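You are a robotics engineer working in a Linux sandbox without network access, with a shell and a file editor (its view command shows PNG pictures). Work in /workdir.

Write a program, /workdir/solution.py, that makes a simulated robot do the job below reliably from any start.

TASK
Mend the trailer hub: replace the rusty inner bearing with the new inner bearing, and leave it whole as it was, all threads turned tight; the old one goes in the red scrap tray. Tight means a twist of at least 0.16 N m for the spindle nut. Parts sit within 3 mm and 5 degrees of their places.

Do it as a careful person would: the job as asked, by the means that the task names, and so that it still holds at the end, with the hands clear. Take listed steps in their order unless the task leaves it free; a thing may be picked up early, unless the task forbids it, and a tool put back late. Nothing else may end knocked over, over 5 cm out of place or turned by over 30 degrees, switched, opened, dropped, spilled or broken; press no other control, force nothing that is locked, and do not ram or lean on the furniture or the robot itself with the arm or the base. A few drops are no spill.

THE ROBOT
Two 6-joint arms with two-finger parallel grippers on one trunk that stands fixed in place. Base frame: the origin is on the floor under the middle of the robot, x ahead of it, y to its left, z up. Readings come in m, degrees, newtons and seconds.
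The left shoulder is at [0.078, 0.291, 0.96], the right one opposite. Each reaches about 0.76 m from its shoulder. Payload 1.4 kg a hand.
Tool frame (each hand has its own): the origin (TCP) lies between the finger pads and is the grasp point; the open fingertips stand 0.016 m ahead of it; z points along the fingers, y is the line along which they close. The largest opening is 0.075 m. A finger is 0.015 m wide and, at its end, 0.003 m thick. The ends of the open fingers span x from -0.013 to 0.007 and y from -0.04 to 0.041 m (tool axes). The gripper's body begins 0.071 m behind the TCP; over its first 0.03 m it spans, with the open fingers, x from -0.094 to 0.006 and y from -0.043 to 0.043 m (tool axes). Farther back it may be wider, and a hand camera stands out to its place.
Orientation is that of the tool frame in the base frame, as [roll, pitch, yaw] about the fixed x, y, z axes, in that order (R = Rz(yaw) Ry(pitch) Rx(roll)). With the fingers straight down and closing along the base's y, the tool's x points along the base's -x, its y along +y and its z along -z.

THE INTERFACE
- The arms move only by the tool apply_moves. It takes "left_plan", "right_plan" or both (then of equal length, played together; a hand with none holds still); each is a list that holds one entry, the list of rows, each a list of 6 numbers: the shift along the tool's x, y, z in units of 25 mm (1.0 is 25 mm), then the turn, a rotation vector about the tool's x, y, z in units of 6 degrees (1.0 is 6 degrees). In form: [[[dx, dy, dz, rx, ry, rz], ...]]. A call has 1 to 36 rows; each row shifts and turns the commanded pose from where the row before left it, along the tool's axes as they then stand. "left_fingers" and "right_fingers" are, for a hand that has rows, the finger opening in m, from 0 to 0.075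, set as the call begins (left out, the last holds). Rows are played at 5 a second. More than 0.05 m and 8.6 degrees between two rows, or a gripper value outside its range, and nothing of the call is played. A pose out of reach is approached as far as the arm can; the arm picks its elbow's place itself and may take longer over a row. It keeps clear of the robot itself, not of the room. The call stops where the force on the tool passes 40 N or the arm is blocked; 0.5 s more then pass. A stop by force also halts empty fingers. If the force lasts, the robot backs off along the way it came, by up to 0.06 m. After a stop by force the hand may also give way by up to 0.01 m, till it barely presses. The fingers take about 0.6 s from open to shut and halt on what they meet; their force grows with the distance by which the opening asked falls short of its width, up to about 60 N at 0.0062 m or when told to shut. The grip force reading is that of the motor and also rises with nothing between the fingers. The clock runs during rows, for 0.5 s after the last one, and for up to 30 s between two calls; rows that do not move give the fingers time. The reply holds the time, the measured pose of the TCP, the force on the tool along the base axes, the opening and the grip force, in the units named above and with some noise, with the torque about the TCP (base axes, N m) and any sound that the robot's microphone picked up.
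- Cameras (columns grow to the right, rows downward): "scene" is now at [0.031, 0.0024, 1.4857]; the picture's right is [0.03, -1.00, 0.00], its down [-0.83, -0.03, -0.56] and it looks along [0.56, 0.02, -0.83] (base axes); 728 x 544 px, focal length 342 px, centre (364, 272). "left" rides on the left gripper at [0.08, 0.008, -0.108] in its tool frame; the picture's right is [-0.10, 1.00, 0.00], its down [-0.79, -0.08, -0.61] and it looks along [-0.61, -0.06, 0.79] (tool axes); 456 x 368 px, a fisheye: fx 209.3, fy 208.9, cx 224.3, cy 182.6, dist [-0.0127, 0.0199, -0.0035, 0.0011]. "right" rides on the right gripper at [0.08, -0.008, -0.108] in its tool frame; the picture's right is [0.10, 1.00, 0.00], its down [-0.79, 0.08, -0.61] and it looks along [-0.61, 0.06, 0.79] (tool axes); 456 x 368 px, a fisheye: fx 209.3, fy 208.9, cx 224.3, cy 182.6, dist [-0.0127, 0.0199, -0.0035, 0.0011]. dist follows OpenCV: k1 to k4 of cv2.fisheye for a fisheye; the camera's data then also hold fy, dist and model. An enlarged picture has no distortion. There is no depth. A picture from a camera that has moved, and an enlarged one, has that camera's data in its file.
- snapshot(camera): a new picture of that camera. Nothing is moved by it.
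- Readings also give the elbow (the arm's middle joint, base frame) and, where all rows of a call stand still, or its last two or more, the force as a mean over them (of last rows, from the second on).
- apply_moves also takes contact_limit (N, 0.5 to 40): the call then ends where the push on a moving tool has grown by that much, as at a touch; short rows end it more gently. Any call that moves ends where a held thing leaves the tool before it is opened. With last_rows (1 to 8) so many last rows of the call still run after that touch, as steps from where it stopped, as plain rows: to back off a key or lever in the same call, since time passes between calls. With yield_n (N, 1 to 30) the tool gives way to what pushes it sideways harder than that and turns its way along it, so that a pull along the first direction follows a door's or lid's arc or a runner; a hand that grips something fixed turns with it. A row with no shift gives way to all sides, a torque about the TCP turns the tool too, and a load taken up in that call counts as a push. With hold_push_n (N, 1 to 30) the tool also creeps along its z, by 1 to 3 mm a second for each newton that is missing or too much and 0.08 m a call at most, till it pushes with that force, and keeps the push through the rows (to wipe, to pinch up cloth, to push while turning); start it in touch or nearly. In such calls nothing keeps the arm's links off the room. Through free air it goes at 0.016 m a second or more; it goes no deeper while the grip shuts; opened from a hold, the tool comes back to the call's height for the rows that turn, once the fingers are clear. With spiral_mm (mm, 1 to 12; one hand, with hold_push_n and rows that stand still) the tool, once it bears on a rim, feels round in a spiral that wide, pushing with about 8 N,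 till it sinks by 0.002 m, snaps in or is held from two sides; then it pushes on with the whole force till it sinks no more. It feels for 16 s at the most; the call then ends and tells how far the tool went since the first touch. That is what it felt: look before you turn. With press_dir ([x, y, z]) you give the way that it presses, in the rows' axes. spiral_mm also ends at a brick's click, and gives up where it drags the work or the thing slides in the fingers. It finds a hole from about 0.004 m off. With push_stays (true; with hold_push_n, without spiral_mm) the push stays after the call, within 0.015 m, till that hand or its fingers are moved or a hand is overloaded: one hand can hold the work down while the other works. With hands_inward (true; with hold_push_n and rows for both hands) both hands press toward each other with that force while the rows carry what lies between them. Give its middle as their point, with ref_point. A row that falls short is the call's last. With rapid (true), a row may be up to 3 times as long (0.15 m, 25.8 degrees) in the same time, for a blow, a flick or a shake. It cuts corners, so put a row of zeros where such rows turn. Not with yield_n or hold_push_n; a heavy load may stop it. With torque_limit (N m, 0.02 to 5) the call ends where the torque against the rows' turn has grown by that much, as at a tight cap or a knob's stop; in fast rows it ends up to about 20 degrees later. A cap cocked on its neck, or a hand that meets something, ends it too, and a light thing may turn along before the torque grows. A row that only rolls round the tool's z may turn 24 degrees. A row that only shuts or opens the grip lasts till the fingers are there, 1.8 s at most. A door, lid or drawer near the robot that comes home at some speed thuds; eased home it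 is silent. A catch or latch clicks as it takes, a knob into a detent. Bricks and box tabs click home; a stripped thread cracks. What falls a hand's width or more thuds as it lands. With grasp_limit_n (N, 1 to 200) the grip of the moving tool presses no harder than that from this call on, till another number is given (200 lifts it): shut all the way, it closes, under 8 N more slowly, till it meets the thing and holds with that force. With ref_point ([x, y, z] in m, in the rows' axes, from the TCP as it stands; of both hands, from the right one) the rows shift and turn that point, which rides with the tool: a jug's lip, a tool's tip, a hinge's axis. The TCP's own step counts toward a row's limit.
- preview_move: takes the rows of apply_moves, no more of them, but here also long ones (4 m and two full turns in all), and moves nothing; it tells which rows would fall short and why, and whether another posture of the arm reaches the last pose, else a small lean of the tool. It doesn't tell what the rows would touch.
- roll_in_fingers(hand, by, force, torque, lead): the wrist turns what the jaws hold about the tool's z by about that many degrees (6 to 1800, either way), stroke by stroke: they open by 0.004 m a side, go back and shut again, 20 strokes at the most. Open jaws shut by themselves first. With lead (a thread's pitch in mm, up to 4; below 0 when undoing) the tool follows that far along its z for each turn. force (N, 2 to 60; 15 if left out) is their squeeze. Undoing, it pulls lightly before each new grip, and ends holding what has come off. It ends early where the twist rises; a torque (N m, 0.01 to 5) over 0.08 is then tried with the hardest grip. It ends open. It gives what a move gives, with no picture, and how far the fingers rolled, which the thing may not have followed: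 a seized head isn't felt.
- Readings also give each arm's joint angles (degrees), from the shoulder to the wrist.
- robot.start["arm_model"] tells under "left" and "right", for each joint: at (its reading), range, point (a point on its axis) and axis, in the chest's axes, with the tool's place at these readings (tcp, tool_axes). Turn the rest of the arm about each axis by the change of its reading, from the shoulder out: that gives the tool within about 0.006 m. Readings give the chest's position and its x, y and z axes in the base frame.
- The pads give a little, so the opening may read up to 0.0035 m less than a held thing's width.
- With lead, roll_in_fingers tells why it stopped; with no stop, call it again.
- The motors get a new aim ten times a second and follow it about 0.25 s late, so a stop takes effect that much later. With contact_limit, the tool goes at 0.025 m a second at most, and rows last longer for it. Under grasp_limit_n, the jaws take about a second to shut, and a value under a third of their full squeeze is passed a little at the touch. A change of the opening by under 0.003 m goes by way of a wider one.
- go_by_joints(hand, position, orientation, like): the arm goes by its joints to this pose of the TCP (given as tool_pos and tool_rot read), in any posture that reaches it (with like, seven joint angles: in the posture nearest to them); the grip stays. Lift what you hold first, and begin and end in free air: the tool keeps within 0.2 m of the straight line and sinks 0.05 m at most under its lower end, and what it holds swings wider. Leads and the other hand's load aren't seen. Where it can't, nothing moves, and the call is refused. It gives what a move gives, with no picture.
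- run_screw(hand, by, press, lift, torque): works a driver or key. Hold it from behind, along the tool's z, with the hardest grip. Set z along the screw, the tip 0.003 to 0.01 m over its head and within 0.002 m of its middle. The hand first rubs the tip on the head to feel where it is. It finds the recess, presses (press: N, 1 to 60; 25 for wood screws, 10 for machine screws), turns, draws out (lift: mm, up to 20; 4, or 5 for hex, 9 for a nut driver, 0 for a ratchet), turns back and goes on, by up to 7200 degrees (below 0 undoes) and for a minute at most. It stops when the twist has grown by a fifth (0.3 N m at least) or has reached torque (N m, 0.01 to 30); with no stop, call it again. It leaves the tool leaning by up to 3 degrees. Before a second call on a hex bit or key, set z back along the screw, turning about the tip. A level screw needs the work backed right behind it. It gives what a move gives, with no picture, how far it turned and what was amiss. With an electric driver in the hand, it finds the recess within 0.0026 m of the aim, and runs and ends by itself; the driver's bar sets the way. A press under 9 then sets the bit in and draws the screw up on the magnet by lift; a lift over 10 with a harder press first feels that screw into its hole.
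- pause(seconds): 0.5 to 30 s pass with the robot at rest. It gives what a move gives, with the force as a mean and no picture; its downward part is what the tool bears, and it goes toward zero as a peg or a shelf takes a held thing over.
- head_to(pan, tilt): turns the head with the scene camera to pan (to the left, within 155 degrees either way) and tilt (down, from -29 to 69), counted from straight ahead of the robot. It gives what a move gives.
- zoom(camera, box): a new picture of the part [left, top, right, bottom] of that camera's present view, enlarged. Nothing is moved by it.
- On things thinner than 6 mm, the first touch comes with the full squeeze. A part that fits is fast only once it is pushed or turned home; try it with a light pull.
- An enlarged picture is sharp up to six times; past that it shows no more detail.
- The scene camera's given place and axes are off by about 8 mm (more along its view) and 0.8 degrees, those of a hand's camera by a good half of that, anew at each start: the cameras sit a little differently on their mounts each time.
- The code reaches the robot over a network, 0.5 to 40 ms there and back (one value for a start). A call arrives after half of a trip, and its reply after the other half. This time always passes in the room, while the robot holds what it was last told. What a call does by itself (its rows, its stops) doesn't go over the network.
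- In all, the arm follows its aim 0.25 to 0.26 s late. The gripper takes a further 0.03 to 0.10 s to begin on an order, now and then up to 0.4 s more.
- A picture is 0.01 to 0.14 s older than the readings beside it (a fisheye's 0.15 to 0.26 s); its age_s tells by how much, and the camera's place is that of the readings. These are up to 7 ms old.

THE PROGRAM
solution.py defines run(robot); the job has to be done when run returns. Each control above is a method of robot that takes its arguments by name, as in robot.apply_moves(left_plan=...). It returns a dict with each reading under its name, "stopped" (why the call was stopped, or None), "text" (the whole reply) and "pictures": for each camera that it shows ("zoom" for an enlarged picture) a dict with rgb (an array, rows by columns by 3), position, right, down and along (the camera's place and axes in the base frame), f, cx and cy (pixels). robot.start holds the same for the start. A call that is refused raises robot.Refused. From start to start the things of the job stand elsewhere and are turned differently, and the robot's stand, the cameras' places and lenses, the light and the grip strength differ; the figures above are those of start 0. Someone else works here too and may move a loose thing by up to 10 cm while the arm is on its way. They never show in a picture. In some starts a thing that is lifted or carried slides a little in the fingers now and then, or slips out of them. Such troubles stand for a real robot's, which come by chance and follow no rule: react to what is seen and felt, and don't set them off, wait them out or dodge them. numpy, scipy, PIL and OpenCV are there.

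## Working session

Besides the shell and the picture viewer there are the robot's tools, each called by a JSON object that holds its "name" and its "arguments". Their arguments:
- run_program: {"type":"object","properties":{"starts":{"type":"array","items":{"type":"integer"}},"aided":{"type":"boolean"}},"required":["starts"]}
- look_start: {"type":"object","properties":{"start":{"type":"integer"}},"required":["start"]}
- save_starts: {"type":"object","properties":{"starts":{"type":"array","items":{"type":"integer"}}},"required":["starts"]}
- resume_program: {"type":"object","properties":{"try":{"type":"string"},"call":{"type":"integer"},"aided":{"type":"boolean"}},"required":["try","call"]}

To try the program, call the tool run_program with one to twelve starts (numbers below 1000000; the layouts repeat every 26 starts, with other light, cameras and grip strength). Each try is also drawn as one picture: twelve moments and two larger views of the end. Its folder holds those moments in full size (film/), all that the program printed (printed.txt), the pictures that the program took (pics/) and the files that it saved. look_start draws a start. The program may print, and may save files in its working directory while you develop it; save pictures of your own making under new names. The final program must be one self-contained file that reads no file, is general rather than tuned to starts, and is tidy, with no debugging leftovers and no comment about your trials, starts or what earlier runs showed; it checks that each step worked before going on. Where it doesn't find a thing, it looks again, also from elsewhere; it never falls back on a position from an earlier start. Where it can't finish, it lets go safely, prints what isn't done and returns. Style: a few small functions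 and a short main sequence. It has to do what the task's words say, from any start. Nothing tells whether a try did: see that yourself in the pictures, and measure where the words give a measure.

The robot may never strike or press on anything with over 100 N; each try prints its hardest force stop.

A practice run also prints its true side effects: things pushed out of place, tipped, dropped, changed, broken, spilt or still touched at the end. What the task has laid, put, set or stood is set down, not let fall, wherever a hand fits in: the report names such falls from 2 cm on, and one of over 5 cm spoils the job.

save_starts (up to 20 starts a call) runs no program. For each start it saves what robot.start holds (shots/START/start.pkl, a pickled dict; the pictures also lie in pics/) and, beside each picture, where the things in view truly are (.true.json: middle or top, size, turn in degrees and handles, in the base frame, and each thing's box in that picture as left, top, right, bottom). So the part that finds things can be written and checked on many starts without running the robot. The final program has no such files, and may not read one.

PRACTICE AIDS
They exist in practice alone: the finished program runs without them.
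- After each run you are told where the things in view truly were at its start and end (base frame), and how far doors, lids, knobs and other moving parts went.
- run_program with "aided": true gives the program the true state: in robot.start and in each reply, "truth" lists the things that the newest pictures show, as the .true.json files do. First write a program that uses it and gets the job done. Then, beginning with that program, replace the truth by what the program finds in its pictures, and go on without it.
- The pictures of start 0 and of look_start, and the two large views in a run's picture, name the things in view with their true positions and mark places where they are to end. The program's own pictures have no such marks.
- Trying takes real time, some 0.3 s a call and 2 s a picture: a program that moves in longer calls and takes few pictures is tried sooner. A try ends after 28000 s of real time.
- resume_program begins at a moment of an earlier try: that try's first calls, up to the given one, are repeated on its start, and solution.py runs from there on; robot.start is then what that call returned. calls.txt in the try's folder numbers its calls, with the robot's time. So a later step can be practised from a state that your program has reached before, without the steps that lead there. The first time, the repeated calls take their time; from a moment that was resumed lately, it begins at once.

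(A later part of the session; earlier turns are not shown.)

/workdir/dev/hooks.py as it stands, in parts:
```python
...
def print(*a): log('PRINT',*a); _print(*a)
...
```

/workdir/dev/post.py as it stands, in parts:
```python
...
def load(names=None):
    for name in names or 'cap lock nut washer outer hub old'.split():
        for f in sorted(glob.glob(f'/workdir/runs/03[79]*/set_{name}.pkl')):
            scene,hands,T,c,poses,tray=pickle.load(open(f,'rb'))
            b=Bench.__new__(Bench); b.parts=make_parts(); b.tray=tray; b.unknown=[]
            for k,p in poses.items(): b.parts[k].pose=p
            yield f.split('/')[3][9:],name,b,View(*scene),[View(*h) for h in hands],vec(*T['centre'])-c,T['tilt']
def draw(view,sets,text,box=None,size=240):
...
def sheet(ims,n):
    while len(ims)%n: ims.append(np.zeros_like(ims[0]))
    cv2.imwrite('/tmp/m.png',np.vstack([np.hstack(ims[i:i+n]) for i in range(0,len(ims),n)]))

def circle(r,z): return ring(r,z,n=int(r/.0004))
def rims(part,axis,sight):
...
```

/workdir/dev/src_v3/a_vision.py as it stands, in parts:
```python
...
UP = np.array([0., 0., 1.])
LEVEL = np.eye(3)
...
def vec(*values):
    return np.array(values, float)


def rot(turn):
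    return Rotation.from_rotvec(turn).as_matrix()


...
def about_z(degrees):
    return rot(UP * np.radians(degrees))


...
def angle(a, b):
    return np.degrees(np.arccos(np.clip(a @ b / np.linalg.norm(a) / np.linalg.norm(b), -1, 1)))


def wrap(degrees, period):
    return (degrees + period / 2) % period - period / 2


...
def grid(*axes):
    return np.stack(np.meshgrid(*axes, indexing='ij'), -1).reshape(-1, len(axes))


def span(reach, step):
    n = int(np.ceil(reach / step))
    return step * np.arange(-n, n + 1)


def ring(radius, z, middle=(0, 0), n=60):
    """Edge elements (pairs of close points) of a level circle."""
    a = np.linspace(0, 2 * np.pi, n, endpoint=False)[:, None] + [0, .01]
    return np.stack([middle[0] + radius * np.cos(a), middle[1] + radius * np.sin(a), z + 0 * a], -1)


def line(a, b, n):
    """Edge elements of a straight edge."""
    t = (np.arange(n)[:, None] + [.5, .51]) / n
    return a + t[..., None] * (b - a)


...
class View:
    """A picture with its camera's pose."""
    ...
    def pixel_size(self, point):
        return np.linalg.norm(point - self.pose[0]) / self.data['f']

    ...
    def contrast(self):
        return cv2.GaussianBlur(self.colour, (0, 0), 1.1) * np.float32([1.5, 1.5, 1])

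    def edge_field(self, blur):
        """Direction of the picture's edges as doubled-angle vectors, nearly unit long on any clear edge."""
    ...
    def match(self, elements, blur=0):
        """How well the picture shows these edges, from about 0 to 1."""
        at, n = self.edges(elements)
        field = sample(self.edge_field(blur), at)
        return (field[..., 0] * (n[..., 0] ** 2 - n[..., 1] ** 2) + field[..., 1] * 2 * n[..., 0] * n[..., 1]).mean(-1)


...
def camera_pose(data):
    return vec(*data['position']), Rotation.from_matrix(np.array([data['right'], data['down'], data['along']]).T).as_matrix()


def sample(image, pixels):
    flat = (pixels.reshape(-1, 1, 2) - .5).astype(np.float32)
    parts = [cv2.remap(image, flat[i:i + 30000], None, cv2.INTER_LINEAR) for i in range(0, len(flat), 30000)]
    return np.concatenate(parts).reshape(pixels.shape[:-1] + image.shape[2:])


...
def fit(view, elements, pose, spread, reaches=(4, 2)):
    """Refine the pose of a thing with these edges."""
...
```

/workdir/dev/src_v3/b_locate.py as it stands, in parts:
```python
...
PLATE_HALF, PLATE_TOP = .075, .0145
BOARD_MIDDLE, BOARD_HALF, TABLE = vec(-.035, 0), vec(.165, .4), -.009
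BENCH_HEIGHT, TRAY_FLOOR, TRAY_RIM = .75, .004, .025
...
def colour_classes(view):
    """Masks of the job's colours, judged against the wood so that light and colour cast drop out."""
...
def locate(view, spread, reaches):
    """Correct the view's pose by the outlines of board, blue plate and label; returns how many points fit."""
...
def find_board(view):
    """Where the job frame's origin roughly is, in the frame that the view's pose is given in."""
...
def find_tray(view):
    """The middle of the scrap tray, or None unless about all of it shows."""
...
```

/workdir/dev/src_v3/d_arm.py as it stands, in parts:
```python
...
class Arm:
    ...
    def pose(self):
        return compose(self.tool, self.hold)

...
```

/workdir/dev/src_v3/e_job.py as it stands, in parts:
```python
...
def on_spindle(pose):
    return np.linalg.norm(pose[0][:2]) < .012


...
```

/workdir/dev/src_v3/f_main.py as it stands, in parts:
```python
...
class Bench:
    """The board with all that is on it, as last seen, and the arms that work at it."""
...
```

View /tmp/m.png

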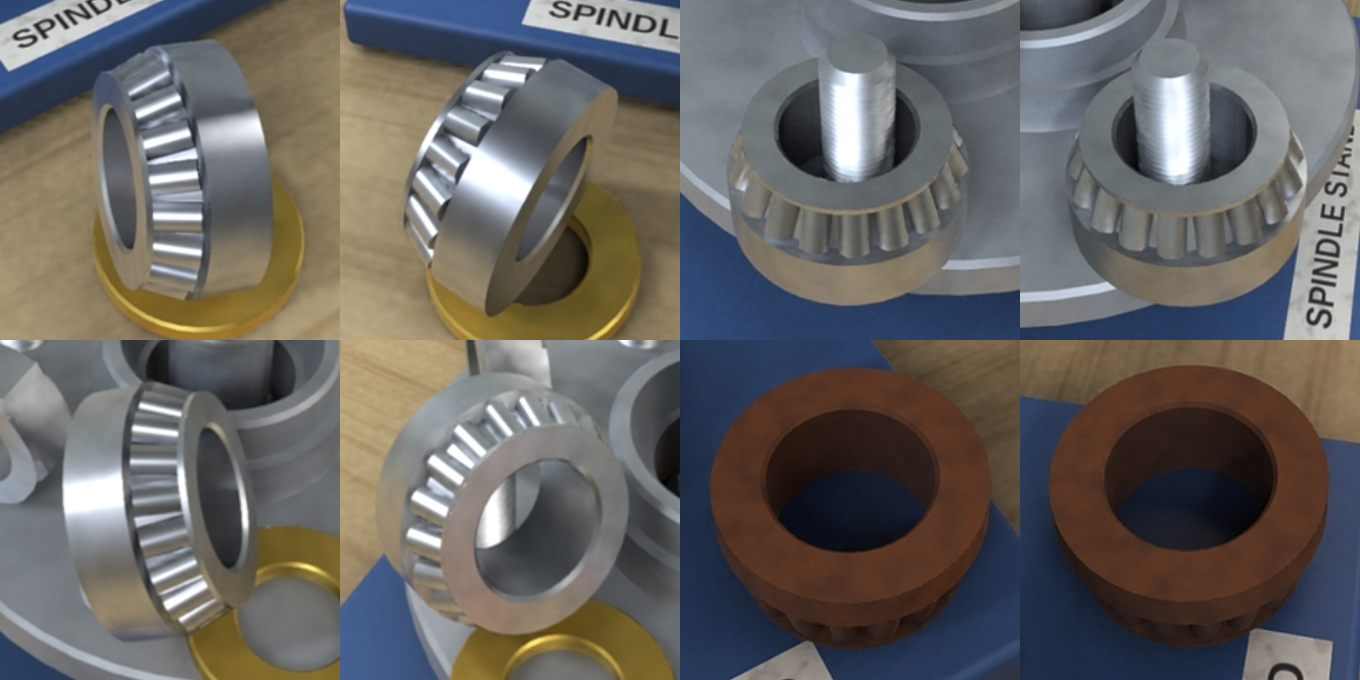

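```bash
cd /workdir && python3 - <<'E'
s=open('dev/post.py').read()
s=s[:s.index('def circle')]
s+='''
PROFILE=dict(cap=([(.02585,0),(.0277,-.003),(.0277,-.053)],(0,.0257)),lock=([(.0131,0),(.0135,-.012)],(0,.0105)),
 nut=([(.01525,0),(.0158,-.012)],(.0099,.0099)),washer=([(.0191,-.0006),(.0191,-.0036)],(.01015,.01015)),
 outer=([(.0208,0),(.0208,-.01),(.0176,-.019)],(.0121,.0121)),old=([(.0195,0),(.0225,-.0125),(.0225,-.018)],(.0145,.0145)))
PROFILE['new']=PROFILE['old']
MOST=dict(nut=90,washer=90,hub=45)
_mp=make_parts
def make_parts():
    P=_mp()
    for k,p in P.items():
        p.most=MOST.get(k,180)
        if k in PROFILE: p.profile,p.bores=PROFILE[k]
    return P
def circle(r,z): return ring(r,z,n=int(r/.0004))
def shape(part,axis,sight):
    """edge elements round the middle"""
    side=np.cross(axis,sight); side/=np.linalg.norm(side)
    if part.name=='hub': edges=[part.rings]
    else:
        way=1 if axis@sight<0 else -1
        rims,bore=part.profile[::way],part.bores[::way][0]
        edges=[circle(*rims[0]),circle(bore,rims[0][1])]
        for a,b in zip(rims,rims[1:]):
            far=circle(*b); length=abs(a[1]-b[1])*np.sin(np.radians(angle(axis,sight)))
            if length>.003: edges+=[far[far[:,0,0]<-.3*b[0]]]+[line(vec(0,s*a[0],a[1]),vec(0,s*b[0],b[1]),int(length/.0025)) for s in (-1,1)]
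    return (np.vstack(edges)+UP*part.height/2)@np.array([np.cross(side,axis),side,axis])
def extent(part,axis): return part.height/2*abs(axis[2])+part.width/2*np.hypot(*axis[:2])
def directions(step,most=180):
    return [about_z(h)@rot(vec(0,np.radians(t),0))@UP for t in np.arange(0,most+1,step) for h in np.linspace(0,360,max(1,int(360/step*np.sin(np.radians(t)))),endpoint=False)]
BASE=.35
def evidence(view,part,middles,axis,blur,every=1,base=None):
    e=shape(part,axis,middles.mean(0)-view.pose[0])
    return (view.match(middles[:,None,None]+e[::every],blur)-(BASE if base is None else base))*np.sqrt(len(e))
def odd(axis): return min(1,abs(wrap(angle(axis,UP),90))/10)
def examine(view,part,middle,reach,keep=6):
    px=view.pixel_size(middle)
    middles=middle+grid(span(reach,.0015),span(reach,.0015),[0])@view.pose[1].T
    found=[]
    for axis in directions(15,part.most):
        s=evidence(view,part,middles,axis,1,2,.15)
        found.append((s.max()-.5*odd(axis),middles[s.argmax()],axis))
    out=[]
    ray=(middle-view.pose[0])/np.linalg.norm(middle-view.pose[0])
    for s,m,a in sorted(found,key=lambda f:-f[0])[:keep]:
        for step in (.0012,.0006,.0003):
            ms=m+step*grid(span(1,1),span(1,1),[-16,-8,0,8,16])@np.array([*view.pose[1].T[:2],ray])
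            best=[]
            for t in grid(span(1,1),span(1,1)):
                u=np.cross(a,vec(.3,.5,.81)); u/=np.linalg.norm(u)
                b=a+80*step*(t[0]*u+t[1]*np.cross(a,u)); b/=np.linalg.norm(b)
                s=evidence(view,part,ms,b,round(.5*step/px))-.8*odd(b)-abs((ms-middle)@ray)*20
                best.append((s.max(),ms[s.argmax()],b))
            s,m,a=max(best,key=lambda f:f[0])
        out.append((s,m,a))
    return sorted(out,key=lambda f:-f[0])
'''
open('dev/post.py','w').write(s)
E
cat > /tmp/t2.py <<'E'
exec(open('/workdir/dev/post.py').read())
from multiprocessing import Pool
cv2.setNumThreads(1)
def one(x):
    s,name,b,scene,hands,c,tilt=x
    part=b.parts[name]; t=time.time()
    out=examine(scene,part,c+np.random.uniform(-.003,.003,3),.006)
    sc,m,a=out[0]; other=[o for o in out if angle(o[2],a)>30]
    e=lambda v: m+shape(part,a,m-v.pose[0])
    print(s,name,tilt,'->%.0f'%angle(a,UP),(m-c)*1000,'ev %.1f'%sc,'m %.2f'%(scene.match(e(scene))),'2nd %.1f %.0f'%(other[0][0],angle(other[0][2],UP)) if other else '','%.1fs'%(time.time()-t),flush=True)
    return [draw(scene,[(e(scene),(0,255,0))],f'{s} {name} {tilt}>{angle(a,UP):.0f}',(c,part.radius+.018),170)]
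with Pool(2) as p: ims=sum(p.map(one,list(load(sys.argv[1:]))),[])
sheet(ims,9)
E
OMP_NUM_THREADS=1 python3 /tmp/t2.py | sort -k2,2 -k1,1
```

```text
19 cap 180 ->180 [ 9.   2.2 -9.6] ev 6.5 m 0.85 2nd 4.8 0 1.0s
20 cap 52 ->61 [  6.7   6.3 -10.1] ev 3.1 m 0.65 2nd 2.4 59 0.7s
21 cap 90 ->90 [ 0.9  4.2 -8. ] ev 5.4 m 0.84 2nd 5.1 88 0.6s
22 cap 180 ->178 [-0.3  1.9 -1.3] ev 7.1 m 0.89 2nd 4.6 0 0.7s
23 cap 180 ->178 [ 1.2  2.3 -3.7] ev 7.2 m 0.90 2nd 5.2 1 0.5s
24 cap 180 ->178 [ 0.3  2.3 -3. ] ev 7.3 m 0.91 2nd 5.4 1 0.5s
25 cap 90 ->89 [-3.5  0.1 -0.9] ev 5.8 m 0.77 2nd 5.6 90 0.7s
28 cap 180 ->178 [-0.2  2.  -1.3] ev 7.3 m 0.91 2nd 5.1 1 0.9s
29 cap 90 ->90 [-1.3  2.6 -1.3] ev 5.0 m 0.79 2nd 2.9 89 0.8s
19 hub 39 ->39 [-4.7 -4.4  0.9] ev 5.1 m 0.89  0.2s
22 hub 20 ->20 [-7.6 -0.2  0.1] ev 3.7 m 0.77  0.3s
19 lock 0 ->0 [-2.3  0.7  0.1] ev 4.2 m 0.94 2nd 4.0 180 0.4s
20 lock 0 ->0 [-0.8  1.8 -2.2] ev 4.3 m 0.94 2nd 4.1 180 0.3s
21 lock 90 ->90 [-4.6 -1.2  1.4] ev 3.9 m 0.89 2nd 3.5 89 0.3s
22 lock 180 ->180 [-1.6  1.6 -2.3] ev 5.0 m 0.93 2nd 3.6 135 0.3s
23 lock 180 ->180 [-2.  -0.1 -0.2] ev 5.3 m 0.96  0.3s
24 lock 0 ->180 [-0.4  0.9  0.1] ev 2.6 m 0.64 2nd 2.1 0 0.3s
25 lock 180 ->180 [-1.1  1.1 -1.5] ev 2.0 m 0.58 2nd 1.8 55 0.3s
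28 lock 0 ->0 [-1.   0.3 -1. ] ev 4.3 m 0.95 2nd 3.2 180 0.2s
29 lock 90 ->91 [-0.7  1.1 -3.5] ev 4.4 m 0.85 2nd 3.6 90 0.3s
19 nut 0 ->0 [-0.2  1.9 -1.3] ev 4.1 m 0.80  0.3s
21 nut 0 ->0 [-2.8  0.4 -0.7] ev 4.1 m 0.80 2nd 2.5 36 0.2s
22 nut 180 ->52 [-0.2  9.4  1.2] ev 0.9 m 0.54 2nd 0.1 81 0.3s
23 nut 90 ->86 [-0.   1.9 -0.7] ev 2.8 m 0.68 2nd 2.7 91 0.3s
24 nut 0 ->0 [-1.1  0.8 -1. ] ev 4.2 m 0.81  0.3s
25 nut 90 ->90 [-0.7  2.2 -3.4] ev 2.8 m 0.66 2nd 2.4 89 0.3s
28 nut 0 ->0 [ 1.6  1.8 -3.2] ev 4.3 m 0.82 2nd 2.7 68 0.3s
29 nut 90 ->80 [-6.  6. -5.] ev 2.0 m 0.65 2nd 1.5 90 0.2s
22 old 180 ->180 [-1.7 -0.1 -1.2] ev 6.7 m 0.91  0.5s
19 outer 98 ->75 [-2.5  2.7  0.2] ev 2.1 m 0.61 2nd 0.4 54 0.4s
21 outer 7 ->4 [ 0.3  2.1 -3.7] ev 3.7 m 0.72 2nd 1.7 178 0.4s
22 outer 0 ->0 [-4.   0.3  1.9] ev 5.2 m 0.82 2nd 2.8 45 0.4s
23 outer 180 ->180 [-1.   0.4 -1.2] ev 2.9 m 0.62 2nd 1.8 7 0.4s
24 outer 0 ->0 [-1.4  0.9 -0.8] ev 4.0 m 0.70  0.4s
25 outer 24 ->24 [ 0.7  2.3 -6.1] ev 2.5 m 0.65 2nd 0.8 160 0.4s
28 outer 23 ->24 [  4.7   3.3 -11.5] ev 2.5 m 0.66 2nd 0.9 24 0.4s
29 outer 112 ->111 [-0.5  1.4 -3.6] ev 3.4 m 0.73 2nd 2.0 33 0.4s
19 washer 180 ->0 [-3.9 -1.2  1.6] ev 5.2 m 0.96 2nd 4.4 56 0.3s
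21 washer 15 ->3 [-2.7  0.2 -1.5] ev 4.7 m 0.93 2nd 4.5 61 0.2s
22 washer 15 ->6 [-2.8 -0.1 -0.3] ev 4.5 m 0.94 2nd 4.4 59 0.2s
23 washer 0 ->0 [-2.9 -0.5 -0.3] ev 5.1 m 0.95 2nd 4.3 53 0.2s
24 washer 14 ->5 [-0.3  1.1 -4.5] ev 4.7 m 0.96 2nd 4.5 59 0.3s
25 washer 0 ->0 [-2.1  0.5 -3.1] ev 5.3 m 0.97 2nd 4.5 72 0.2s
28 washer 14 ->0 [-3.7 -0.8  1.8] ev 5.1 m 0.95 2nd 4.5 47 0.3s
29 washer 0 ->0 [-2.9 -0.1 -1.6] ev 5.3 m 0.97 2nd 4.5 70 0.2s
```

```bash
cd /workdir && cat >> dev/post.py <<'E'

def floors(b,part):
    spots = grid(np.arange(-.26, .2, .003), np.arange(-.48, .48, .003))
    floor = np.where((abs(spots - BOARD_MIDDLE) < BOARD_HALF).all(1), 0, TABLE)
    floor[(abs(spots) < PLATE_HALF).all(1)] = PLATE_TOP
    floor[np.linalg.norm(spots - b.tray[:2], axis=1) < .055] = TRAY_FLOOR
    free = np.ones(len(spots),bool)
    for other in b.parts.values():
        if other is not part:
            apart = np.linalg.norm(spots - other.pose[0][:2], axis=1)
            if other.name == 'hub':
                floor[apart < other.radius] = other.pose[0][2] - .019
                floor[apart < .036] = other.pose[0][2]
                free&=apart>.015
            elif not on_spindle(other.pose): free &= apart > other.width / 2
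    floor[np.linalg.norm(spots,axis=1)<.015]=part.seat-part.height
    free[np.linalg.norm(spots,axis=1)<.015]=True
    return np.c_[spots, floor][free]
def spots(view,part,places,n=4):
    pixels = view.pixels(places+UP*part.height/2)
    bare=cv2.blur(colour_classes(view)[...,:3].max(2),(int(part.width/view.pixel_size(places.mean(0))),)*2)
    places = places[((pixels > 0) & (pixels < view.colour.shape[1::-1])).all(1)&(sample(bare,pixels)<.8)]
    if len(places)<5: return [],0
    axes=directions(30,part.most)
    scores=np.array([evidence(view,part,places+UP*extent(part,a),a,2,3,.1)-.3*odd(a) for a in axes])
    found=[]
    for _ in range(n):
        i,j=np.unravel_index(scores.argmax(),scores.shape)
        found.append(places[j]+UP*extent(part,axes[i]))
        scores[:,np.linalg.norm(places-places[j],axis=1)<.012]=-9
    return found,len(places)
def starts():
    import json
    from PIL import Image
    for r in sorted(glob.glob('/workdir/runs/03[6-9]*')):
        def pic(f):
            d=json.load(open(f[:-3]+'json')); d['rgb']=np.array(Image.open(f).convert('RGB')); return d
        zs=sorted(glob.glob(r+'/pics/*_zoom.png'))[:3]; sc=[f for f in sorted(glob.glob(r+'/pics/*_scene.png')) if f<zs[0]][-1]
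        d=pic(sc); v=View(d,camera_pose(d)); v.pose=v.pose[0]-find_board(v),v.pose[1]; locate(v,np.repeat([.015,.02],3),(8,4,2))
        b=Bench.__new__(Bench); b.parts=make_parts(); b.tray=find_tray(v)
        yield r[-7:],b,[View(pic(z),v.pose) for z in zs]
E
cat > /tmp/t4.py <<'E'
exec(open('/workdir/dev/post.py').read())
from multiprocessing import Pool
cv2.setNumThreads(1)
def look(scene,b,part):
    ms,n=spots(scene,part,floors(b,part))
    return [examine(scene,part,m,.0045) for m in ms],n
def one(x):
    s,name,b,scene,hands,c,tilt=x
    part=b.parts[name]; t=time.time(); outs,n=look(scene,b,part)
    if not outs: print(s,name,'none'); return
    k=max(range(len(outs)),key=lambda i:outs[i][0][0]); sc,m,a=outs[k][0]
    wrong=max([o[0][0] for o in outs if np.linalg.norm(o[0][1]-c)>.025]+[-9])
    print(s,name,tilt,'->%.0f'%angle(a,UP),(m-c)*1000,'rank',k,'ev %.1f'%sc,'wrong %.1f'%wrong,n,'%.1fs'%(time.time()-t),flush=True)
def two(x):
    s,b,views=x
    for name in('new','cap'):
        part=b.parts[name]; t=time.time(); outs=sorted(sum((sum(look(v,b,part)[0],[]) for v in (views if name=='new' else views[1:2])),[]),key=lambda o:-o[0]); sc,m,a=outs[0]
        o=[o for o in outs if np.linalg.norm(o[1]-m)<.02 and angle(o[2],a)>30][:1]
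        print('z',name,s,'%.0f'%angle(a,UP),m*1000,'ev %.1f'%sc,'2nd',[(round(q[0],1),round(angle(q[2],UP))) for q in o],'wrong %.1f'%max([o[0] for o in outs if np.linalg.norm(o[1]-m)>.025]+[-9]),'%.1fs'%(time.time()-t),flush=True)
with Pool(2) as p:
    p.map(one,list(load(sys.argv[1:]))); p.map(two,list(starts())[::2])
E
OMP_NUM_THREADS=1 python3 /tmp/t4.py | sed 's/np.float64//' | sort -k2,2 -k1,1
```

```text
19 cap 180 ->180 [ 10.7   2.6 -11.7] rank 0 ev 6.6 wrong 4.7 7108 4.6s
20 cap 52 ->58 [-273.2 -104.4   20.3] rank 1 ev 3.3 wrong 3.3 2122 2.4s
21 cap 90 ->90 [-3.1  0.9 -1.8] rank 1 ev 4.8 wrong 3.4 3277 2.8s
22 cap 180 ->178 [-0.   2.1 -1.4] rank 0 ev 7.2 wrong 4.0 7225 4.4s
23 cap 180 ->178 [-1.   1.1  0.8] rank 0 ev 7.3 wrong 4.2 2808 2.9s
24 cap 180 ->178 [-1.9  1.1  0.3] rank 0 ev 7.4 wrong 4.2 2458 2.7s
25 cap 90 ->58 [112.3 -76.1  23.6] rank 1 ev 4.1 wrong 4.1 6716 5.9s
28 cap 180 ->178 [-0.2  2.1 -1.5] rank 0 ev 7.2 wrong 4.5 2163 3.5s
29 cap 90 ->90 [-0.1  3.  -2.7] rank 3 ev 5.0 wrong 3.4 3074 3.9s
z cap art1001 87 [ 189.2 -112.6   18.2] ev 4.8 2nd [((2.5), 93)] wrong 4.1 4.4s
z cap start13 89 [ 189.  -112.7   18. ] ev 4.8 2nd [((2.6), 93)] wrong 4.1 4.9s
z cap start15 64 [-67.8 -50.2  46.1] ev 4.0 2nd [((3.9), 85)] wrong 3.6 3.7s
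z cap start19 88 [-33.9 -51.7  83.2] ev 4.4 2nd [((1.6), 90)] wrong 4.2 4.8s
z cap start21 58 [-75.3 -49.4  50.6] ev 4.0 2nd [((3.8), 86)] wrong 3.3 5.9s
z cap start23 88 [-32.2 -51.   84.3] ev 4.4 2nd [((1.6), 90)] wrong 4.2 4.0s
z cap start25 58 [-75.8 -49.8  50.6] ev 4.1 2nd [((3.7), 85)] wrong 3.3 5.4s
z cap start29 58 [-75.2 -49.7  50.9] ev 4.1 2nd [((3.7), 86)] wrong 3.4 5.7s
z cap start79 88 [-31.9 -51.3  84.5] ev 4.4 2nd [((1.6), 93)] wrong 3.6 4.4s
19 hub 39 ->48 [127.   95.1 -67.6] rank 0 ev 3.3 wrong 3.3 6822 1.6s
22 hub 20 ->14 [  4.9   2.8 -12.2] rank 2 ev 2.3 wrong 1.2 7621 1.1s
19 lock 0 ->88 [  22.3 -124.5  -37.8] rank 2 ev 4.2 wrong 4.2 5122 2.4s
20 lock 0 ->0 [-2.3  1.1 -0.5] rank 1 ev 4.3 wrong 3.4 4528 2.3s
21 lock 90 ->90 [-8.  -6.6  9. ] rank 2 ev 3.9 wrong 3.1 2353 1.9s
22 lock 180 ->180 [-3.4  0.8  0.3] rank 0 ev 5.0 wrong 3.1 5365 1.9s
23 lock 180 ->180 [-1.8  0.2 -0.5] rank 0 ev 5.3 wrong 4.4 5012 1.7s
24 lock 0 ->58 [-123.5 -153.5   22.5] rank 3 ev 4.0 wrong 4.0 1838 1.4s
25 lock 180 ->124 [ -45.9 -294.6  -49.8] rank 3 ev 3.3 wrong 3.3 4810 2.0s
28 lock 0 ->0 [-1.4  0.3 -0.3] rank 1 ev 4.3 wrong 4.1 1683 1.4s
29 lock 90 ->123 [ -39.5 -304.4  -56.8] rank 2 ev 3.4 wrong 3.4 5094 1.9s
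z new art1001 60 [-75.4  10.2  24.8] ev 5.3 2nd [((3.7), 119)] wrong 5.1 9.5s
z new start13 60 [-75.4  10.2  24.8] ev 5.1 2nd [((3.8), 119)] wrong 4.8 10.1s
z new start15 62 [-74.6  10.1  25.9] ev 5.5 2nd [((3.7), 115)] wrong 5.3 9.4s
z new start19 60 [-75.1  11.1  25.1] ev 5.4 2nd [((3.8), 119)] wrong 5.1 9.2s
z new start21 0 [  -2.2 -198.3    8.8] ev 5.8 2nd [((2.4), 155)] wrong 5.2 9.0s
z new start23 1 [  66.1 -149.3    8.5] ev 6.0 2nd [((2.3), 157)] wrong 5.2 14.8s
z new start25 57 [-77.3  10.1  25.5] ev 5.3 2nd [((4.0), 122)] wrong 4.9 9.2s
z new start29 56 [ -67.8 -314.    23.9] ev 5.0 2nd [((3.5), 124)] wrong 5.0 11.8s
z new start79 1 [  66.7 -199.3    8.7] ev 5.3 2nd [((2.4), 159)] wrong 5.2 11.8s
19 nut 0 ->92 [   2.8 -195.2   24. ] rank 0 ev 4.4 wrong 4.4 5462 2.2s
21 nut 0 ->0 [-3.4 -0.3  1. ] rank 0 ev 4.1 wrong 3.3 5658 2.2s
22 nut 180 ->57 [ -34.9 -346.4    9.2] rank 0 ev 3.4 wrong 3.4 5428 2.2s
23 nut 90 ->90 [   1.5 -193.7   10.9] rank 2 ev 4.5 wrong 4.5 5226 2.1s
24 nut 0 ->87 [  72.4 -201.5   25.4] rank 2 ev 4.0 wrong 4.0 5742 2.3s
25 nut 90 ->0 [ 105.6 -120.3    7. ] rank 1 ev 3.2 wrong 3.2 2071 1.6s
28 nut 0 ->90 [  29.5 -185.    20.6] rank 2 ev 4.5 wrong 4.5 4358 2.0s
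29 nut 90 ->0 [ 99.4  48.6 -76.1] rank 0 ev 3.9 wrong 3.9 5318 2.2s
22 old 180 ->58 [-34.1  58.5   1.6] rank 0 ev 5.1 wrong 5.1 6592 3.8s
19 outer 98 ->60 [ 38.3 -14.6   0.2] rank 2 ev 4.9 wrong 4.9 6090 3.3s
21 outer 7 ->57 [-45.1 -49.4 -46.5] rank 0 ev 5.1 wrong 5.1 6028 3.4s
22 outer 0 ->122 [ 59.5 -60.8  13.2] rank 0 ev 5.2 wrong 5.2 6187 3.7s
23 outer 180 ->60 [-35.9 -29.6 -44. ] rank 1 ev 5.1 wrong 5.1 5691 3.5s
24 outer 0 ->57 [-42.4 -49.7 -44. ] rank 2 ev 5.1 wrong 5.1 6130 3.2s
25 outer 24 ->58 [-50.1 -34.1 -71.2] rank 0 ev 5.1 wrong 5.1 5317 3.1s
28 outer 23 ->116 [-46.3 -13.1 -55.3] rank 0 ev 4.8 wrong 4.8 4736 2.9s
29 outer 112 ->57 [-35.  -42.  -59.5] rank 0 ev 5.1 wrong 5.1 5630 3.3s
19 washer 180 ->60 [ 33.4 -24.1  30. ] rank 3 ev 4.7 wrong 4.7 5924 1.9s
21 washer 15 ->58 [-39.6 -50.5 -48.2] rank 0 ev 4.6 wrong 4.6 5878 1.7s
22 washer 15 ->58 [-39.6 -17.5 -48.2] rank 2 ev 4.6 wrong 4.6 5819 1.5s
23 washer 0 ->62 [ 28.9 -57.3  14.3] rank 0 ev 4.6 wrong 4.6 5708 1.4s
24 washer 14 ->58 [-39.4   9.3 -47.3] rank 3 ev 4.6 wrong 4.6 5996 2.0s
25 washer 0 ->0 [-3.5 -0.1 -1.3] rank 0 ev 5.3 wrong 5.0 5304 1.8s
28 washer 14 ->90 [ 65.8 -86.3 -32.4] rank 2 ev 5.2 wrong 5.2 4613 1.8s
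29 washer 0 ->58 [-32.5 -44.5 -44.5] rank 0 ev 4.6 wrong 4.6 5633 1.9s
```

```bash
cd /workdir && python3 - <<'E'
s=open('dev/post.py').read()
a=s.index('def evidence'); b=s.index('def odd')
s=s[:a]+'''def evidence(view,part,middles,axis,blur,every=1,base=None):
    e=shape(part,axis,middles.mean(0)-view.pose[0])[::every]
    at,n=view.edges(middles.mean(0)+e)
    n=n*np.sign(((at-at.mean(0))*n).sum(1))[:,None]
    w=1/(np.maximum(0,n@n.T)**KP).sum(1); w/=w.sum()
    at,n=view.edges(middles[:,None,None]+e)
    f=sample(view.edge_field(blur),at)
    m=(f[...,0]*(n[...,0]**2-n[...,1]**2)+f[...,1]*2*n[...,0]*n[...,1])
    return (m@w-(BASE if base is None else base))/np.linalg.norm(w)*np.sqrt(every)
KP=16
'''+s[b:]
open('dev/post.py','w').write(s)
E
OMP_NUM_THREADS=1 python3 /tmp/t4.py | sed 's/np.float64//' | sort -k2,2 -k1,1 | cut -c1-90
```

```text
19 cap 180 ->180 [ 10.7   2.6 -11.7] rank 0 ev 6.5 wrong 4.1 7108 6.8s
20 cap 52 ->91 [ -2.9  -9.3 -10.5] rank 1 ev 0.2 wrong -0.7 2122 4.0s
21 cap 90 ->89 [-0.   3.5 -6. ] rank 1 ev 4.7 wrong -0.2 3277 4.6s
22 cap 180 ->178 [-0.   2.1 -1.4] rank 0 ev 7.1 wrong 4.3 7225 7.8s
23 cap 180 ->178 [ 0.   1.7 -1.3] rank 0 ev 7.3 wrong 4.6 2808 4.5s
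24 cap 180 ->178 [-1.9  1.1  0.3] rank 0 ev 7.3 wrong 4.7 2458 4.1s
25 cap 90 ->125 [174.6 -47.5  77.1] rank 0 ev 2.3 wrong 2.3 6716 6.2s
28 cap 180 ->178 [-0.5  1.6 -0.8] rank 0 ev 7.2 wrong 4.8 2163 3.7s
29 cap 90 ->89 [-0.2  3.3 -2.7] rank 0 ev 3.9 wrong -0.6 3074 4.2s
z cap art1001 179 [-1.6  0.6 91. ] ev 3.7 2nd [((3.6), 0)] wrong 1.4 7.1s
z cap start13 179 [-1.6  0.6 91. ] ev 3.4 2nd [((3.4), 0)] wrong 1.1 5.6s
z cap start15 178 [-2.   0.5 90.7] ev 3.4 2nd [((3.1), 1)] wrong 1.6 5.0s
z cap start19 180 [-0.   1.1 89.2] ev 4.1 2nd [((3.9), 0)] wrong 1.8 5.5s
z cap start21 178 [-1.7  0.9 90. ] ev 4.0 2nd [((3.9), 0)] wrong 1.6 7.3s
z cap start23 179 [-1.7  1.  90.9] ev 4.4 2nd [((4.1), 0)] wrong 1.6 6.4s
z cap start25 179 [-4.8  0.3 93.7] ev 3.8 2nd [((3.7), 1)] wrong -0.3 6.5s
z cap start29 179 [-4.7  0.  93.7] ev 3.9 2nd [((3.7), 0)] wrong 0.4 7.3s
z cap start79 179 [ 0.   0.8 88.2] ev 3.9 2nd [((3.7), 2)] wrong 1.4 6.7s
19 hub 39 ->39 [ 20.4   2.1 -30.3] rank 0 ev 1.8 wrong 1.8 6822 1.8s
22 hub 20 ->19 [  3.9   4.4 -13.1] rank 1 ev 3.4 wrong 1.0 7621 1.9s
19 lock 0 ->0 [ 27.8  11.  -43.7] rank 0 ev 4.1 wrong 4.1 5122 2.5s
20 lock 0 ->0 [ 24.1  12.2 -34.5] rank 2 ev 4.1 wrong 4.1 4528 2.5s
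21 lock 90 ->90 [-3.8 -0.2  0.5] rank 0 ev 3.7 wrong 1.0 2353 2.2s
22 lock 180 ->180 [-3.2  0.9  0.5] rank 0 ev 5.0 wrong 0.1 5365 2.6s
23 lock 180 ->180 [-1.7 -0.1 -0.5] rank 0 ev 5.2 wrong 1.3 5012 2.4s
24 lock 0 ->180 [-1.2  1.1  0.6] rank 0 ev 2.9 wrong 0.5 1838 1.9s
25 lock 180 ->180 [-0.9  1.2 -1.6] rank 0 ev 2.8 wrong 2.1 4810 2.7s
28 lock 0 ->0 [-4.5 -2.1  5.6] rank 0 ev 4.1 wrong 0.8 1683 2.1s
29 lock 90 ->91 [ 29.8  13.3 -43.7] rank 1 ev 3.6 wrong 3.6 5094 2.5s
z new art1001 0 [  88.7 -119.6    9.5] ev 5.5 2nd [((3.2), 162)] wrong 0.1 14.3s
z new start13 0 [  88.7 -119.9    9.5] ev 5.7 2nd [((3.1), 160)] wrong 0.1 16.3s
z new start15 2 [  79.3 -155.     9.3] ev 5.4 2nd [((3.2), 160)] wrong 0.1 9.4s
z new start19 5 [  10.5 -214.4    9.5] ev 4.8 2nd [((3.0), 179)] wrong -0.1 9.7s
z new start21 0 [  -2.2 -198.     8.8] ev 5.5 2nd [((2.9), 158)] wrong -0.2 14.8s
z new start23 1 [  66.1 -149.3    8.5] ev 5.6 2nd [((2.9), 159)] wrong 0.0 13.4s
z new start25 2 [ -15.3 -232.2    8.1] ev 5.1 2nd [((3.2), 159)] wrong -0.1 13.9s
z new start29 3 [ -87.4 -157.1    8. ] ev 4.9 2nd [((3.1), 155)] wrong -0.1 13.4s
z new start79 2 [  66.5 -199.6    8.8] ev 5.1 2nd [((2.6), 177)] wrong 0.2 14.6s
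19 nut 0 ->0 [-1.2  1.2  0.5] rank 1 ev 4.2 wrong 3.7 5462 2.0s
21 nut 0 ->0 [-3.7 -0.   0.8] rank 0 ev 4.1 wrong 1.4 5658 1.9s
22 nut 180 ->90 [ -43.9 -122.6   22. ] rank 2 ev 1.4 wrong 1.4 5428 2.1s
23 nut 90 ->30 [-165.   -35.9    0.2] rank 3 ev 3.6 wrong 3.6 5226 1.8s
24 nut 0 ->0 [-2.3  0.2  0.8] rank 0 ev 4.2 wrong 1.4 5742 2.1s
25 nut 90 ->0 [ 117.1 -115.6   -8. ] rank 1 ev 3.5 wrong 3.5 2071 1.4s
28 nut 0 ->0 [-0.9  0.4  1.3] rank 0 ev 4.4 wrong 1.7 4358 1.9s
29 nut 90 ->0 [ 89.4  44.9 -66.3] rank 0 ev 4.0 wrong 4.0 5318 2.3s
22 old 180 ->180 [-2.8 -0.4 -0.2] rank 0 ev 6.4 wrong 2.2 6592 6.9s
19 outer 98 ->180 [112.4  94.2  -4. ] rank 3 ev 2.5 wrong 2.5 6090 4.9s
21 outer 7 ->4 [-0.6  1.5 -2.8] rank 1 ev 3.7 wrong 2.7 6028 5.0s
22 outer 0 ->0 [-2.2  1.4 -1.9] rank 0 ev 5.2 wrong 3.7 6187 3.7s
23 outer 180 ->4 [-72.7 -20.6 -76. ] rank 3 ev 2.9 wrong 2.9 5691 4.4s
24 outer 0 ->0 [-2.1  0.5 -0. ] rank 1 ev 3.6 wrong 3.1 6130 4.9s
25 outer 24 ->0 [-20.5  -9.4 -45.1] rank 0 ev 3.7 wrong 3.7 5317 4.6s
28 outer 23 ->12 [-18.9  -7.4 -41.9] rank 0 ev 3.1 wrong 3.1 4736 5.0s
29 outer 112 ->110 [-0.5  1.2 -3.6] rank 2 ev 3.3 wrong 2.2 5630 5.6s
19 washer 180 ->0 [-3.3 -0.7 -0.2] rank 0 ev 5.1 wrong 4.7 5924 1.9s
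21 washer 15 ->3 [-6.1 -0.9  3.1] rank 0 ev 4.7 wrong 4.4 5878 1.7s
22 washer 15 ->2 [-9.8 -2.5  9. ] rank 0 ev 4.7 wrong 3.4 5819 1.5s
23 washer 0 ->0 [-2.8 -0.6 -0.3] rank 0 ev 5.1 wrong 4.6 5708 1.7s
24 washer 14 ->3 [-6.6 -0.8  3.9] rank 0 ev 4.8 wrong 3.7 5996 2.1s
25 washer 0 ->0 [-3.5 -0.1 -1.3] rank 0 ev 5.2 wrong 4.2 5304 2.1s
28 washer 14 ->0 [-9.5 -2.6 12. ] rank 2 ev 5.1 wrong 2.1 4613 2.0s
29 washer 0 ->0 [-2.9 -0.1 -1.6] rank 0 ev 5.2 wrong 3.6 5633 2.1s
```

```bash
cd /workdir && python3 - <<'E'
s=open('dev/post.py').read()
s=s.replace("f=sample(view.edge_field(blur),at)","f=sample(view.edge_field(blur) if blur else crisp(view),at)")
a=s.index('def examine'); b=s.index('def floors')
s=s[:a]+'''def crisp(view):
    if 'c' not in view.fields:
        gx, gy = (cv2.Sobel(view.contrast(), -1, *order) / 8 for order in ((1, 0), (0, 1)))
        m=(gx*gx+gy*gy).sum(2)
        view.fields['c']=view.edge_field(0)*(m/(cv2.dilate(m,np.ones((3,3)))+1e-9))[...,None]
    return view.fields['c']
def examine(view,part,middle,reach,keep=8,floor=None):
    middles=middle+grid(span(reach,.0015),span(reach,.0015),[0])@view.pose[1].T
    found=[]
    for axis in directions(15,part.most):
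        s=evidence(view,part,middles,axis,1,2,.15)
        found.append((s.max()-.5*odd(axis),middles[s.argmax()],axis))
    out=[]
    for s,m,a in sorted(found,key=lambda f:-f[0])[:keep]:
        for _ in range(2):
            m,R=fit(view,shape(part,a,m-view.pose[0]),(m,LEVEL),np.repeat([SP,.05],3),(3,)); a=R@a
        lift=m[2]-extent(part,a)-floor
        s=evidence(view,part,m[None],a,0,base=.3)[0]-.5*odd(a)-LP*abs(lift)
        out.append((s,m,a))
    return sorted(out,key=lambda f:-f[0])
SP=.004; LP=30
'''+s[b:]
s=s.replace("axes=directions(30,part.most)","axes=[a for a in directions(15,part.most) if not odd(a)>.1]+directions(25,25)[1:]")
s=s.replace("found.append(places[j]+UP*extent(part,axes[i]))","found.append((places[j]+UP*extent(part,axes[i]),places[j,2]))")
s=s.replace("def spots(view,part,places,n=4)","def spots(view,part,places,n=6)")
s=s.replace("for k,p in poses.items(): b.parts[k].pose=p","for k,p in poses.items(): b.parts[k].pose=p\n            if name!='hub' and name!='old': b.parts['hub'].pose=(UP*.076,LEVEL)")
open('dev/post.py','w').write(s)
s=open('/tmp/t4.py').read().replace("examine(scene,part,m,.0045) for m in ms","examine(scene,part,m,.0045,floor=f) for m,f in ms").replace("[::2]","[::3]")
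open('/tmp/t4.py','w').write(s)
E
OMP_NUM_THREADS=1 python3 /tmp/t4.py | sed 's/np.float64//' | sort -k2,2 -k1,1 | cut -c1-90
```

```text
19 cap 180 ->0 [ 2.5  0.7 -1.9] rank 0 ev 3.7 wrong -0.2 7108 6.2s
20 cap 52 ->120 [ 2.4  5.1 -6.6] rank 1 ev -0.3 wrong -1.2 2122 3.9s
21 cap 90 ->88 [-0.9  1.8 -4.2] rank 0 ev 1.8 wrong -0.8 3277 4.4s
22 cap 180 ->179 [ 0.4  2.2 -2.4] rank 0 ev 5.1 wrong 1.7 7225 6.0s
23 cap 180 ->178 [ 1.3  2.5 -3.6] rank 0 ev 5.4 wrong 1.5 2808 4.6s
24 cap 180 ->179 [-2.1  0.9  0.1] rank 5 ev 5.6 wrong 2.1 2458 4.0s
25 cap 90 ->92 [236.3 -14.9  56.6] rank 2 ev -0.2 wrong -0.2 6716 5.9s
28 cap 180 ->178 [-0.   2.  -1.8] rank 3 ev 5.8 wrong 1.3 2163 3.4s
29 cap 90 ->90 [ 1.4  4.  -4.8] rank 0 ev 3.5 wrong 0.8 3074 4.3s
z cap start13 1 [-0.2  1.2 90.4] ev 3.0 2nd [((1.4), 179)] wrong 0.7 5.2s
z cap start17 1 [-0.6  0.7 90.9] ev 3.3 2nd [((1.7), 179)] wrong 0.5 6.2s
z cap start19 1 [-0.5  0.9 90.7] ev 3.4 2nd [((1.9), 179)] wrong 1.2 4.9s
z cap start20 2 [-1.3  1.2 91.5] ev 3.3 2nd [((1.8), 179)] wrong -0.1 4.5s
z cap start23 1 [-0.5  0.8 90.8] ev 3.6 2nd [((2.1), 179)] wrong 1.4 3.8s
z cap start28 1 [-0.9  0.7 91.2] ev 3.0 2nd [((1.5), 179)] wrong -0.0 3.7s
19 hub 39 ->30 [  -2.7 -222.3  -76.6] rank 1 ev -0.4 wrong -0.4 6822 1.6s
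22 hub 20 ->15 [-0.2  2.5 -5.9] rank 1 ev 0.6 wrong -0.2 7621 1.7s
19 lock 0 ->1 [-0.7  1.3 -2.6] rank 1 ev 3.2 wrong 2.4 5122 3.1s
20 lock 0 ->1 [-1.   1.7 -2. ] rank 0 ev 3.4 wrong 2.6 4528 2.9s
21 lock 90 ->89 [-2.9  1.6 -2.2] rank 0 ev 2.6 wrong 0.3 2353 2.5s
22 lock 180 ->178 [-3.5  0.7  1.2] rank 0 ev 3.9 wrong -0.4 5365 3.3s
23 lock 180 ->179 [-0.6  0.7 -2.9] rank 0 ev 4.4 wrong 0.2 5012 3.1s
24 lock 0 ->1 [-1.1  1.3 -0.8] rank 0 ev 1.9 wrong -0.0 1838 2.8s
25 lock 180 ->179 [ 0.1  1.3 -3.2] rank 0 ev 2.7 wrong 0.7 4810 3.4s
28 lock 0 ->2 [-0.4  0.9 -1.9] rank 0 ev 3.3 wrong 0.4 1683 2.8s
29 lock 90 ->91 [ 29.5  12.8 -42.5] rank 3 ev 2.2 wrong 2.2 5094 3.1s
z new start13 0 [  88.1 -119.9   11.1] ev 3.3 2nd [((0.6), 153)] wrong -0.1 13.0s
z new start17 0 [  25.6 -198.    10.8] ev 3.1 2nd [((0.6), 166)] wrong -0.6 13.9s
z new start19 0 [  10.4 -215.    10.9] ev 2.9 2nd [((0.7), 151)] wrong -0.4 12.1s
z new start20 0 [  35.6 -164.9   10.6] ev 3.2 2nd [((0.7), 164)] wrong -0.2 10.2s
z new start23 1 [  65.3 -149.1   10.5] ev 3.3 2nd [((0.5), 166)] wrong -0.6 10.2s
z new start28 1 [  69.8 -157.2   11.5] ev 3.1 2nd [((0.7), 164)] wrong -0.2 10.6s
19 nut 0 ->0 [-1.9  0.6  1.2] rank 1 ev 3.1 wrong 0.8 5462 3.1s
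21 nut 0 ->0 [-3.1 -0.1 -0.4] rank 0 ev 3.1 wrong -0.4 5658 3.1s
22 nut 180 ->84 [  64.8 -171.4   22. ] rank 3 ev -0.1 wrong -0.1 5428 2.9s
23 nut 90 ->2 [-166.7  -37.7   -2.8] rank 3 ev 1.0 wrong 1.0 5226 2.8s
24 nut 0 ->1 [-2.7 -0.1  1.1] rank 0 ev 2.9 wrong 0.6 5742 3.0s
25 nut 90 ->91 [-2.8  0.1  0.6] rank 3 ev 1.9 wrong 1.1 2071 2.1s
28 nut 0 ->0 [-1.7 -0.   1.5] rank 0 ev 3.1 wrong 0.3 4358 2.8s
29 nut 90 ->4 [ 89.4  45.1 -66.9] rank 0 ev 1.0 wrong 1.0 5318 3.1s
22 old 180 ->179 [-2.5  0.   0.4] rank 0 ev 4.2 wrong 0.2 6592 4.6s
19 outer 98 ->0 [106.1 -25.4  51.8] rank 2 ev 1.1 wrong 1.1 6090 5.0s
21 outer 7 ->7 [-1.3  1.1 -1.8] rank 1 ev 2.1 wrong 0.9 6028 4.8s
22 outer 0 ->0 [-1.1  1.9 -3.9] rank 0 ev 3.7 wrong 1.4 6187 4.9s
23 outer 180 ->179 [-0.5  0.5 -1.8] rank 4 ev 1.3 wrong 0.8 5691 4.6s
24 outer 0 ->1 [-1.7  1.  -0.7] rank 1 ev 2.0 wrong 1.1 6130 3.8s
25 outer 24 ->5 [-38.7 -17.6 -20.9] rank 0 ev 1.0 wrong 1.0 5317 3.6s
28 outer 23 ->12 [-33.  -10.4 -17.8] rank 1 ev 0.7 wrong 0.7 4736 3.7s
29 outer 112 ->78 [ 38.7 -26.7   3.3] rank 1 ev 0.9 wrong 0.9 5630 4.3s
19 washer 180 ->92 [ 98.2 -96.1  29.3] rank 1 ev 5.3 wrong 5.3 5924 2.9s
21 washer 15 ->84 [ -81.5 -235.3  -46.7] rank 2 ev 5.0 wrong 5.0 5878 2.7s
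22 washer 15 ->84 [ -79.7 -238.1  -47.3] rank 2 ev 5.0 wrong 5.0 5819 2.4s
23 washer 0 ->88 [143.4 -94.1  30.7] rank 3 ev 5.1 wrong 5.1 5708 2.9s
24 washer 14 ->90 [ 230.3 -243.2  -54.4] rank 5 ev 5.1 wrong 5.1 5996 2.7s
25 washer 0 ->84 [ -77.4 -235.1  -40.6] rank 3 ev 5.1 wrong 5.1 5304 2.6s
28 washer 14 ->92 [ 65.2 -86.2 -32.6] rank 1 ev 5.2 wrong 5.2 4613 2.5s
29 washer 0 ->96 [ -65.6 -236.9  -39.4] rank 3 ev 5.0 wrong 5.0 5633 2.9s
```

```bash
cd /workdir && python3 - <<'E'
s=open('dev/post.py').read()
s=s.replace("MOST=dict(nut=90,washer=90,hub=45)","MOST=dict(nut=90,washer=30,hub=30)")
s=s.replace("extent(part,a),a,2,3,.1)","extent(part,a),a,round(part.width*.045/view.pixel_size(places.mean(0))+.5),3,.1)")
open('dev/post.py','w').write(s)
s=open('/tmp/t4.py').read().replace("; p.map(two,list(starts())[::3])","")
s=s.replace("flush=True)\ndef two","flush=True)\n    if name=='cap' and s in('19','25','21'): print('   ',s,[[(round(q[0],1),round(angle(q[2],UP))) for q in o[:3]]+[(o[0][1]-c)*1000] for o in outs[:3]])\ndef two")
open('/tmp/t5.py','w').write(s)
E
OMP_NUM_THREADS=1 python3 /tmp/t5.py cap washer | sed 's/np.float64//g;s/array//g' | sort -k2,2 -k1,1 | cut -c1-250
```

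```text
    25 [[((-1.2), 180), ((-1.3), 134), ((-1.4), 150), ([162.4, -39.8,  75.2])], [((-0.7), 92), ((-1.1), 89), ((-1.1), 89), ([13.8, 12.8, -3.8])], [((-0.2), 92), ((-0.4), 88), ((-1.1), 76), ([236.3, -14.9,  56.6])]]
    21 [[((1.8), 88), ((-0.1), 120), ((-0.4), 90), ([-0.9,  1.8, -4.2])], [((0.0), 91), ((-0.7), 2), ((-0.8), 179), ([-10.6,  -4.5,   0.7])], [((-1.0), 90), ((-1.0), 2), ((-1.5), 120), ([ 4.9,  7.1, -0.8])]]
    19 [[((3.7), 0), ((2.9), 180), ((0.8), 91), ([ 2.5,  0.7, -1.9])], [((-0.0), 2), ((-0.6), 179), ((-1.1), 15), ([-178.8, -244. ,    9.2])], [((-0.4), 15), ((-0.7), 179), ((-0.8), 165), ([-174.7,  -45. ,   84.6])]]
19 cap 180 ->0 [ 2.5  0.7 -1.9] rank 0 ev 3.7 wrong -0.0 7108 4.1s
20 cap 52 ->120 [ 2.4  5.1 -6.6] rank 2 ev -0.3 wrong -1.3 2122 2.4s
21 cap 90 ->88 [-0.9  1.8 -4.2] rank 0 ev 1.8 wrong -0.9 3277 2.8s
22 cap 180 ->179 [ 0.4  2.2 -2.4] rank 0 ev 5.1 wrong 1.7 7225 4.1s
23 cap 180 ->178 [ 1.3  2.5 -3.6] rank 0 ev 5.4 wrong 1.8 2808 2.7s
24 cap 180 ->179 [-2.1  0.9  0.1] rank 5 ev 5.6 wrong 2.1 2458 2.7s
25 cap 90 ->92 [236.3 -14.9  56.6] rank 2 ev -0.2 wrong -0.2 6716 3.9s
28 cap 180 ->178 [ 0.5  2.4 -2.9] rank 0 ev 5.7 wrong 0.8 2163 2.4s
29 cap 90 ->90 [ 1.7  4.2 -5.2] rank 5 ev 3.5 wrong 0.8 3074 2.6s
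19 washer 180 ->4 [-2.8 -0.7 -0.2] rank 0 ev 3.8 wrong 0.7 5924 1.1s
21 washer 15 ->16 [-3.7  0.1 -0.2] rank 0 ev 4.0 wrong -0.6 5878 1.1s
22 washer 15 ->17 [-2.8 -0.  -0.3] rank 0 ev 3.8 wrong -0.8 5819 1.1s
23 washer 0 ->5 [-2.9 -0.6  0.4] rank 0 ev 3.5 wrong -0.5 5708 1.0s
24 washer 14 ->16 [-4.  -0.   0.6] rank 0 ev 4.0 wrong -0.5 5996 1.0s
25 washer 0 ->4 [-2.1  0.4 -2.6] rank 0 ev 4.3 wrong 0.3 5304 1.1s
28 washer 14 ->17 [ 0.5  0.4 -5.6] rank 0 ev 4.3 wrong -0.3 4613 1.0s
29 washer 0 ->5 [-2.2  0.3 -2.4] rank 0 ev 4.0 wrong 0.3 5633 1.1s
```

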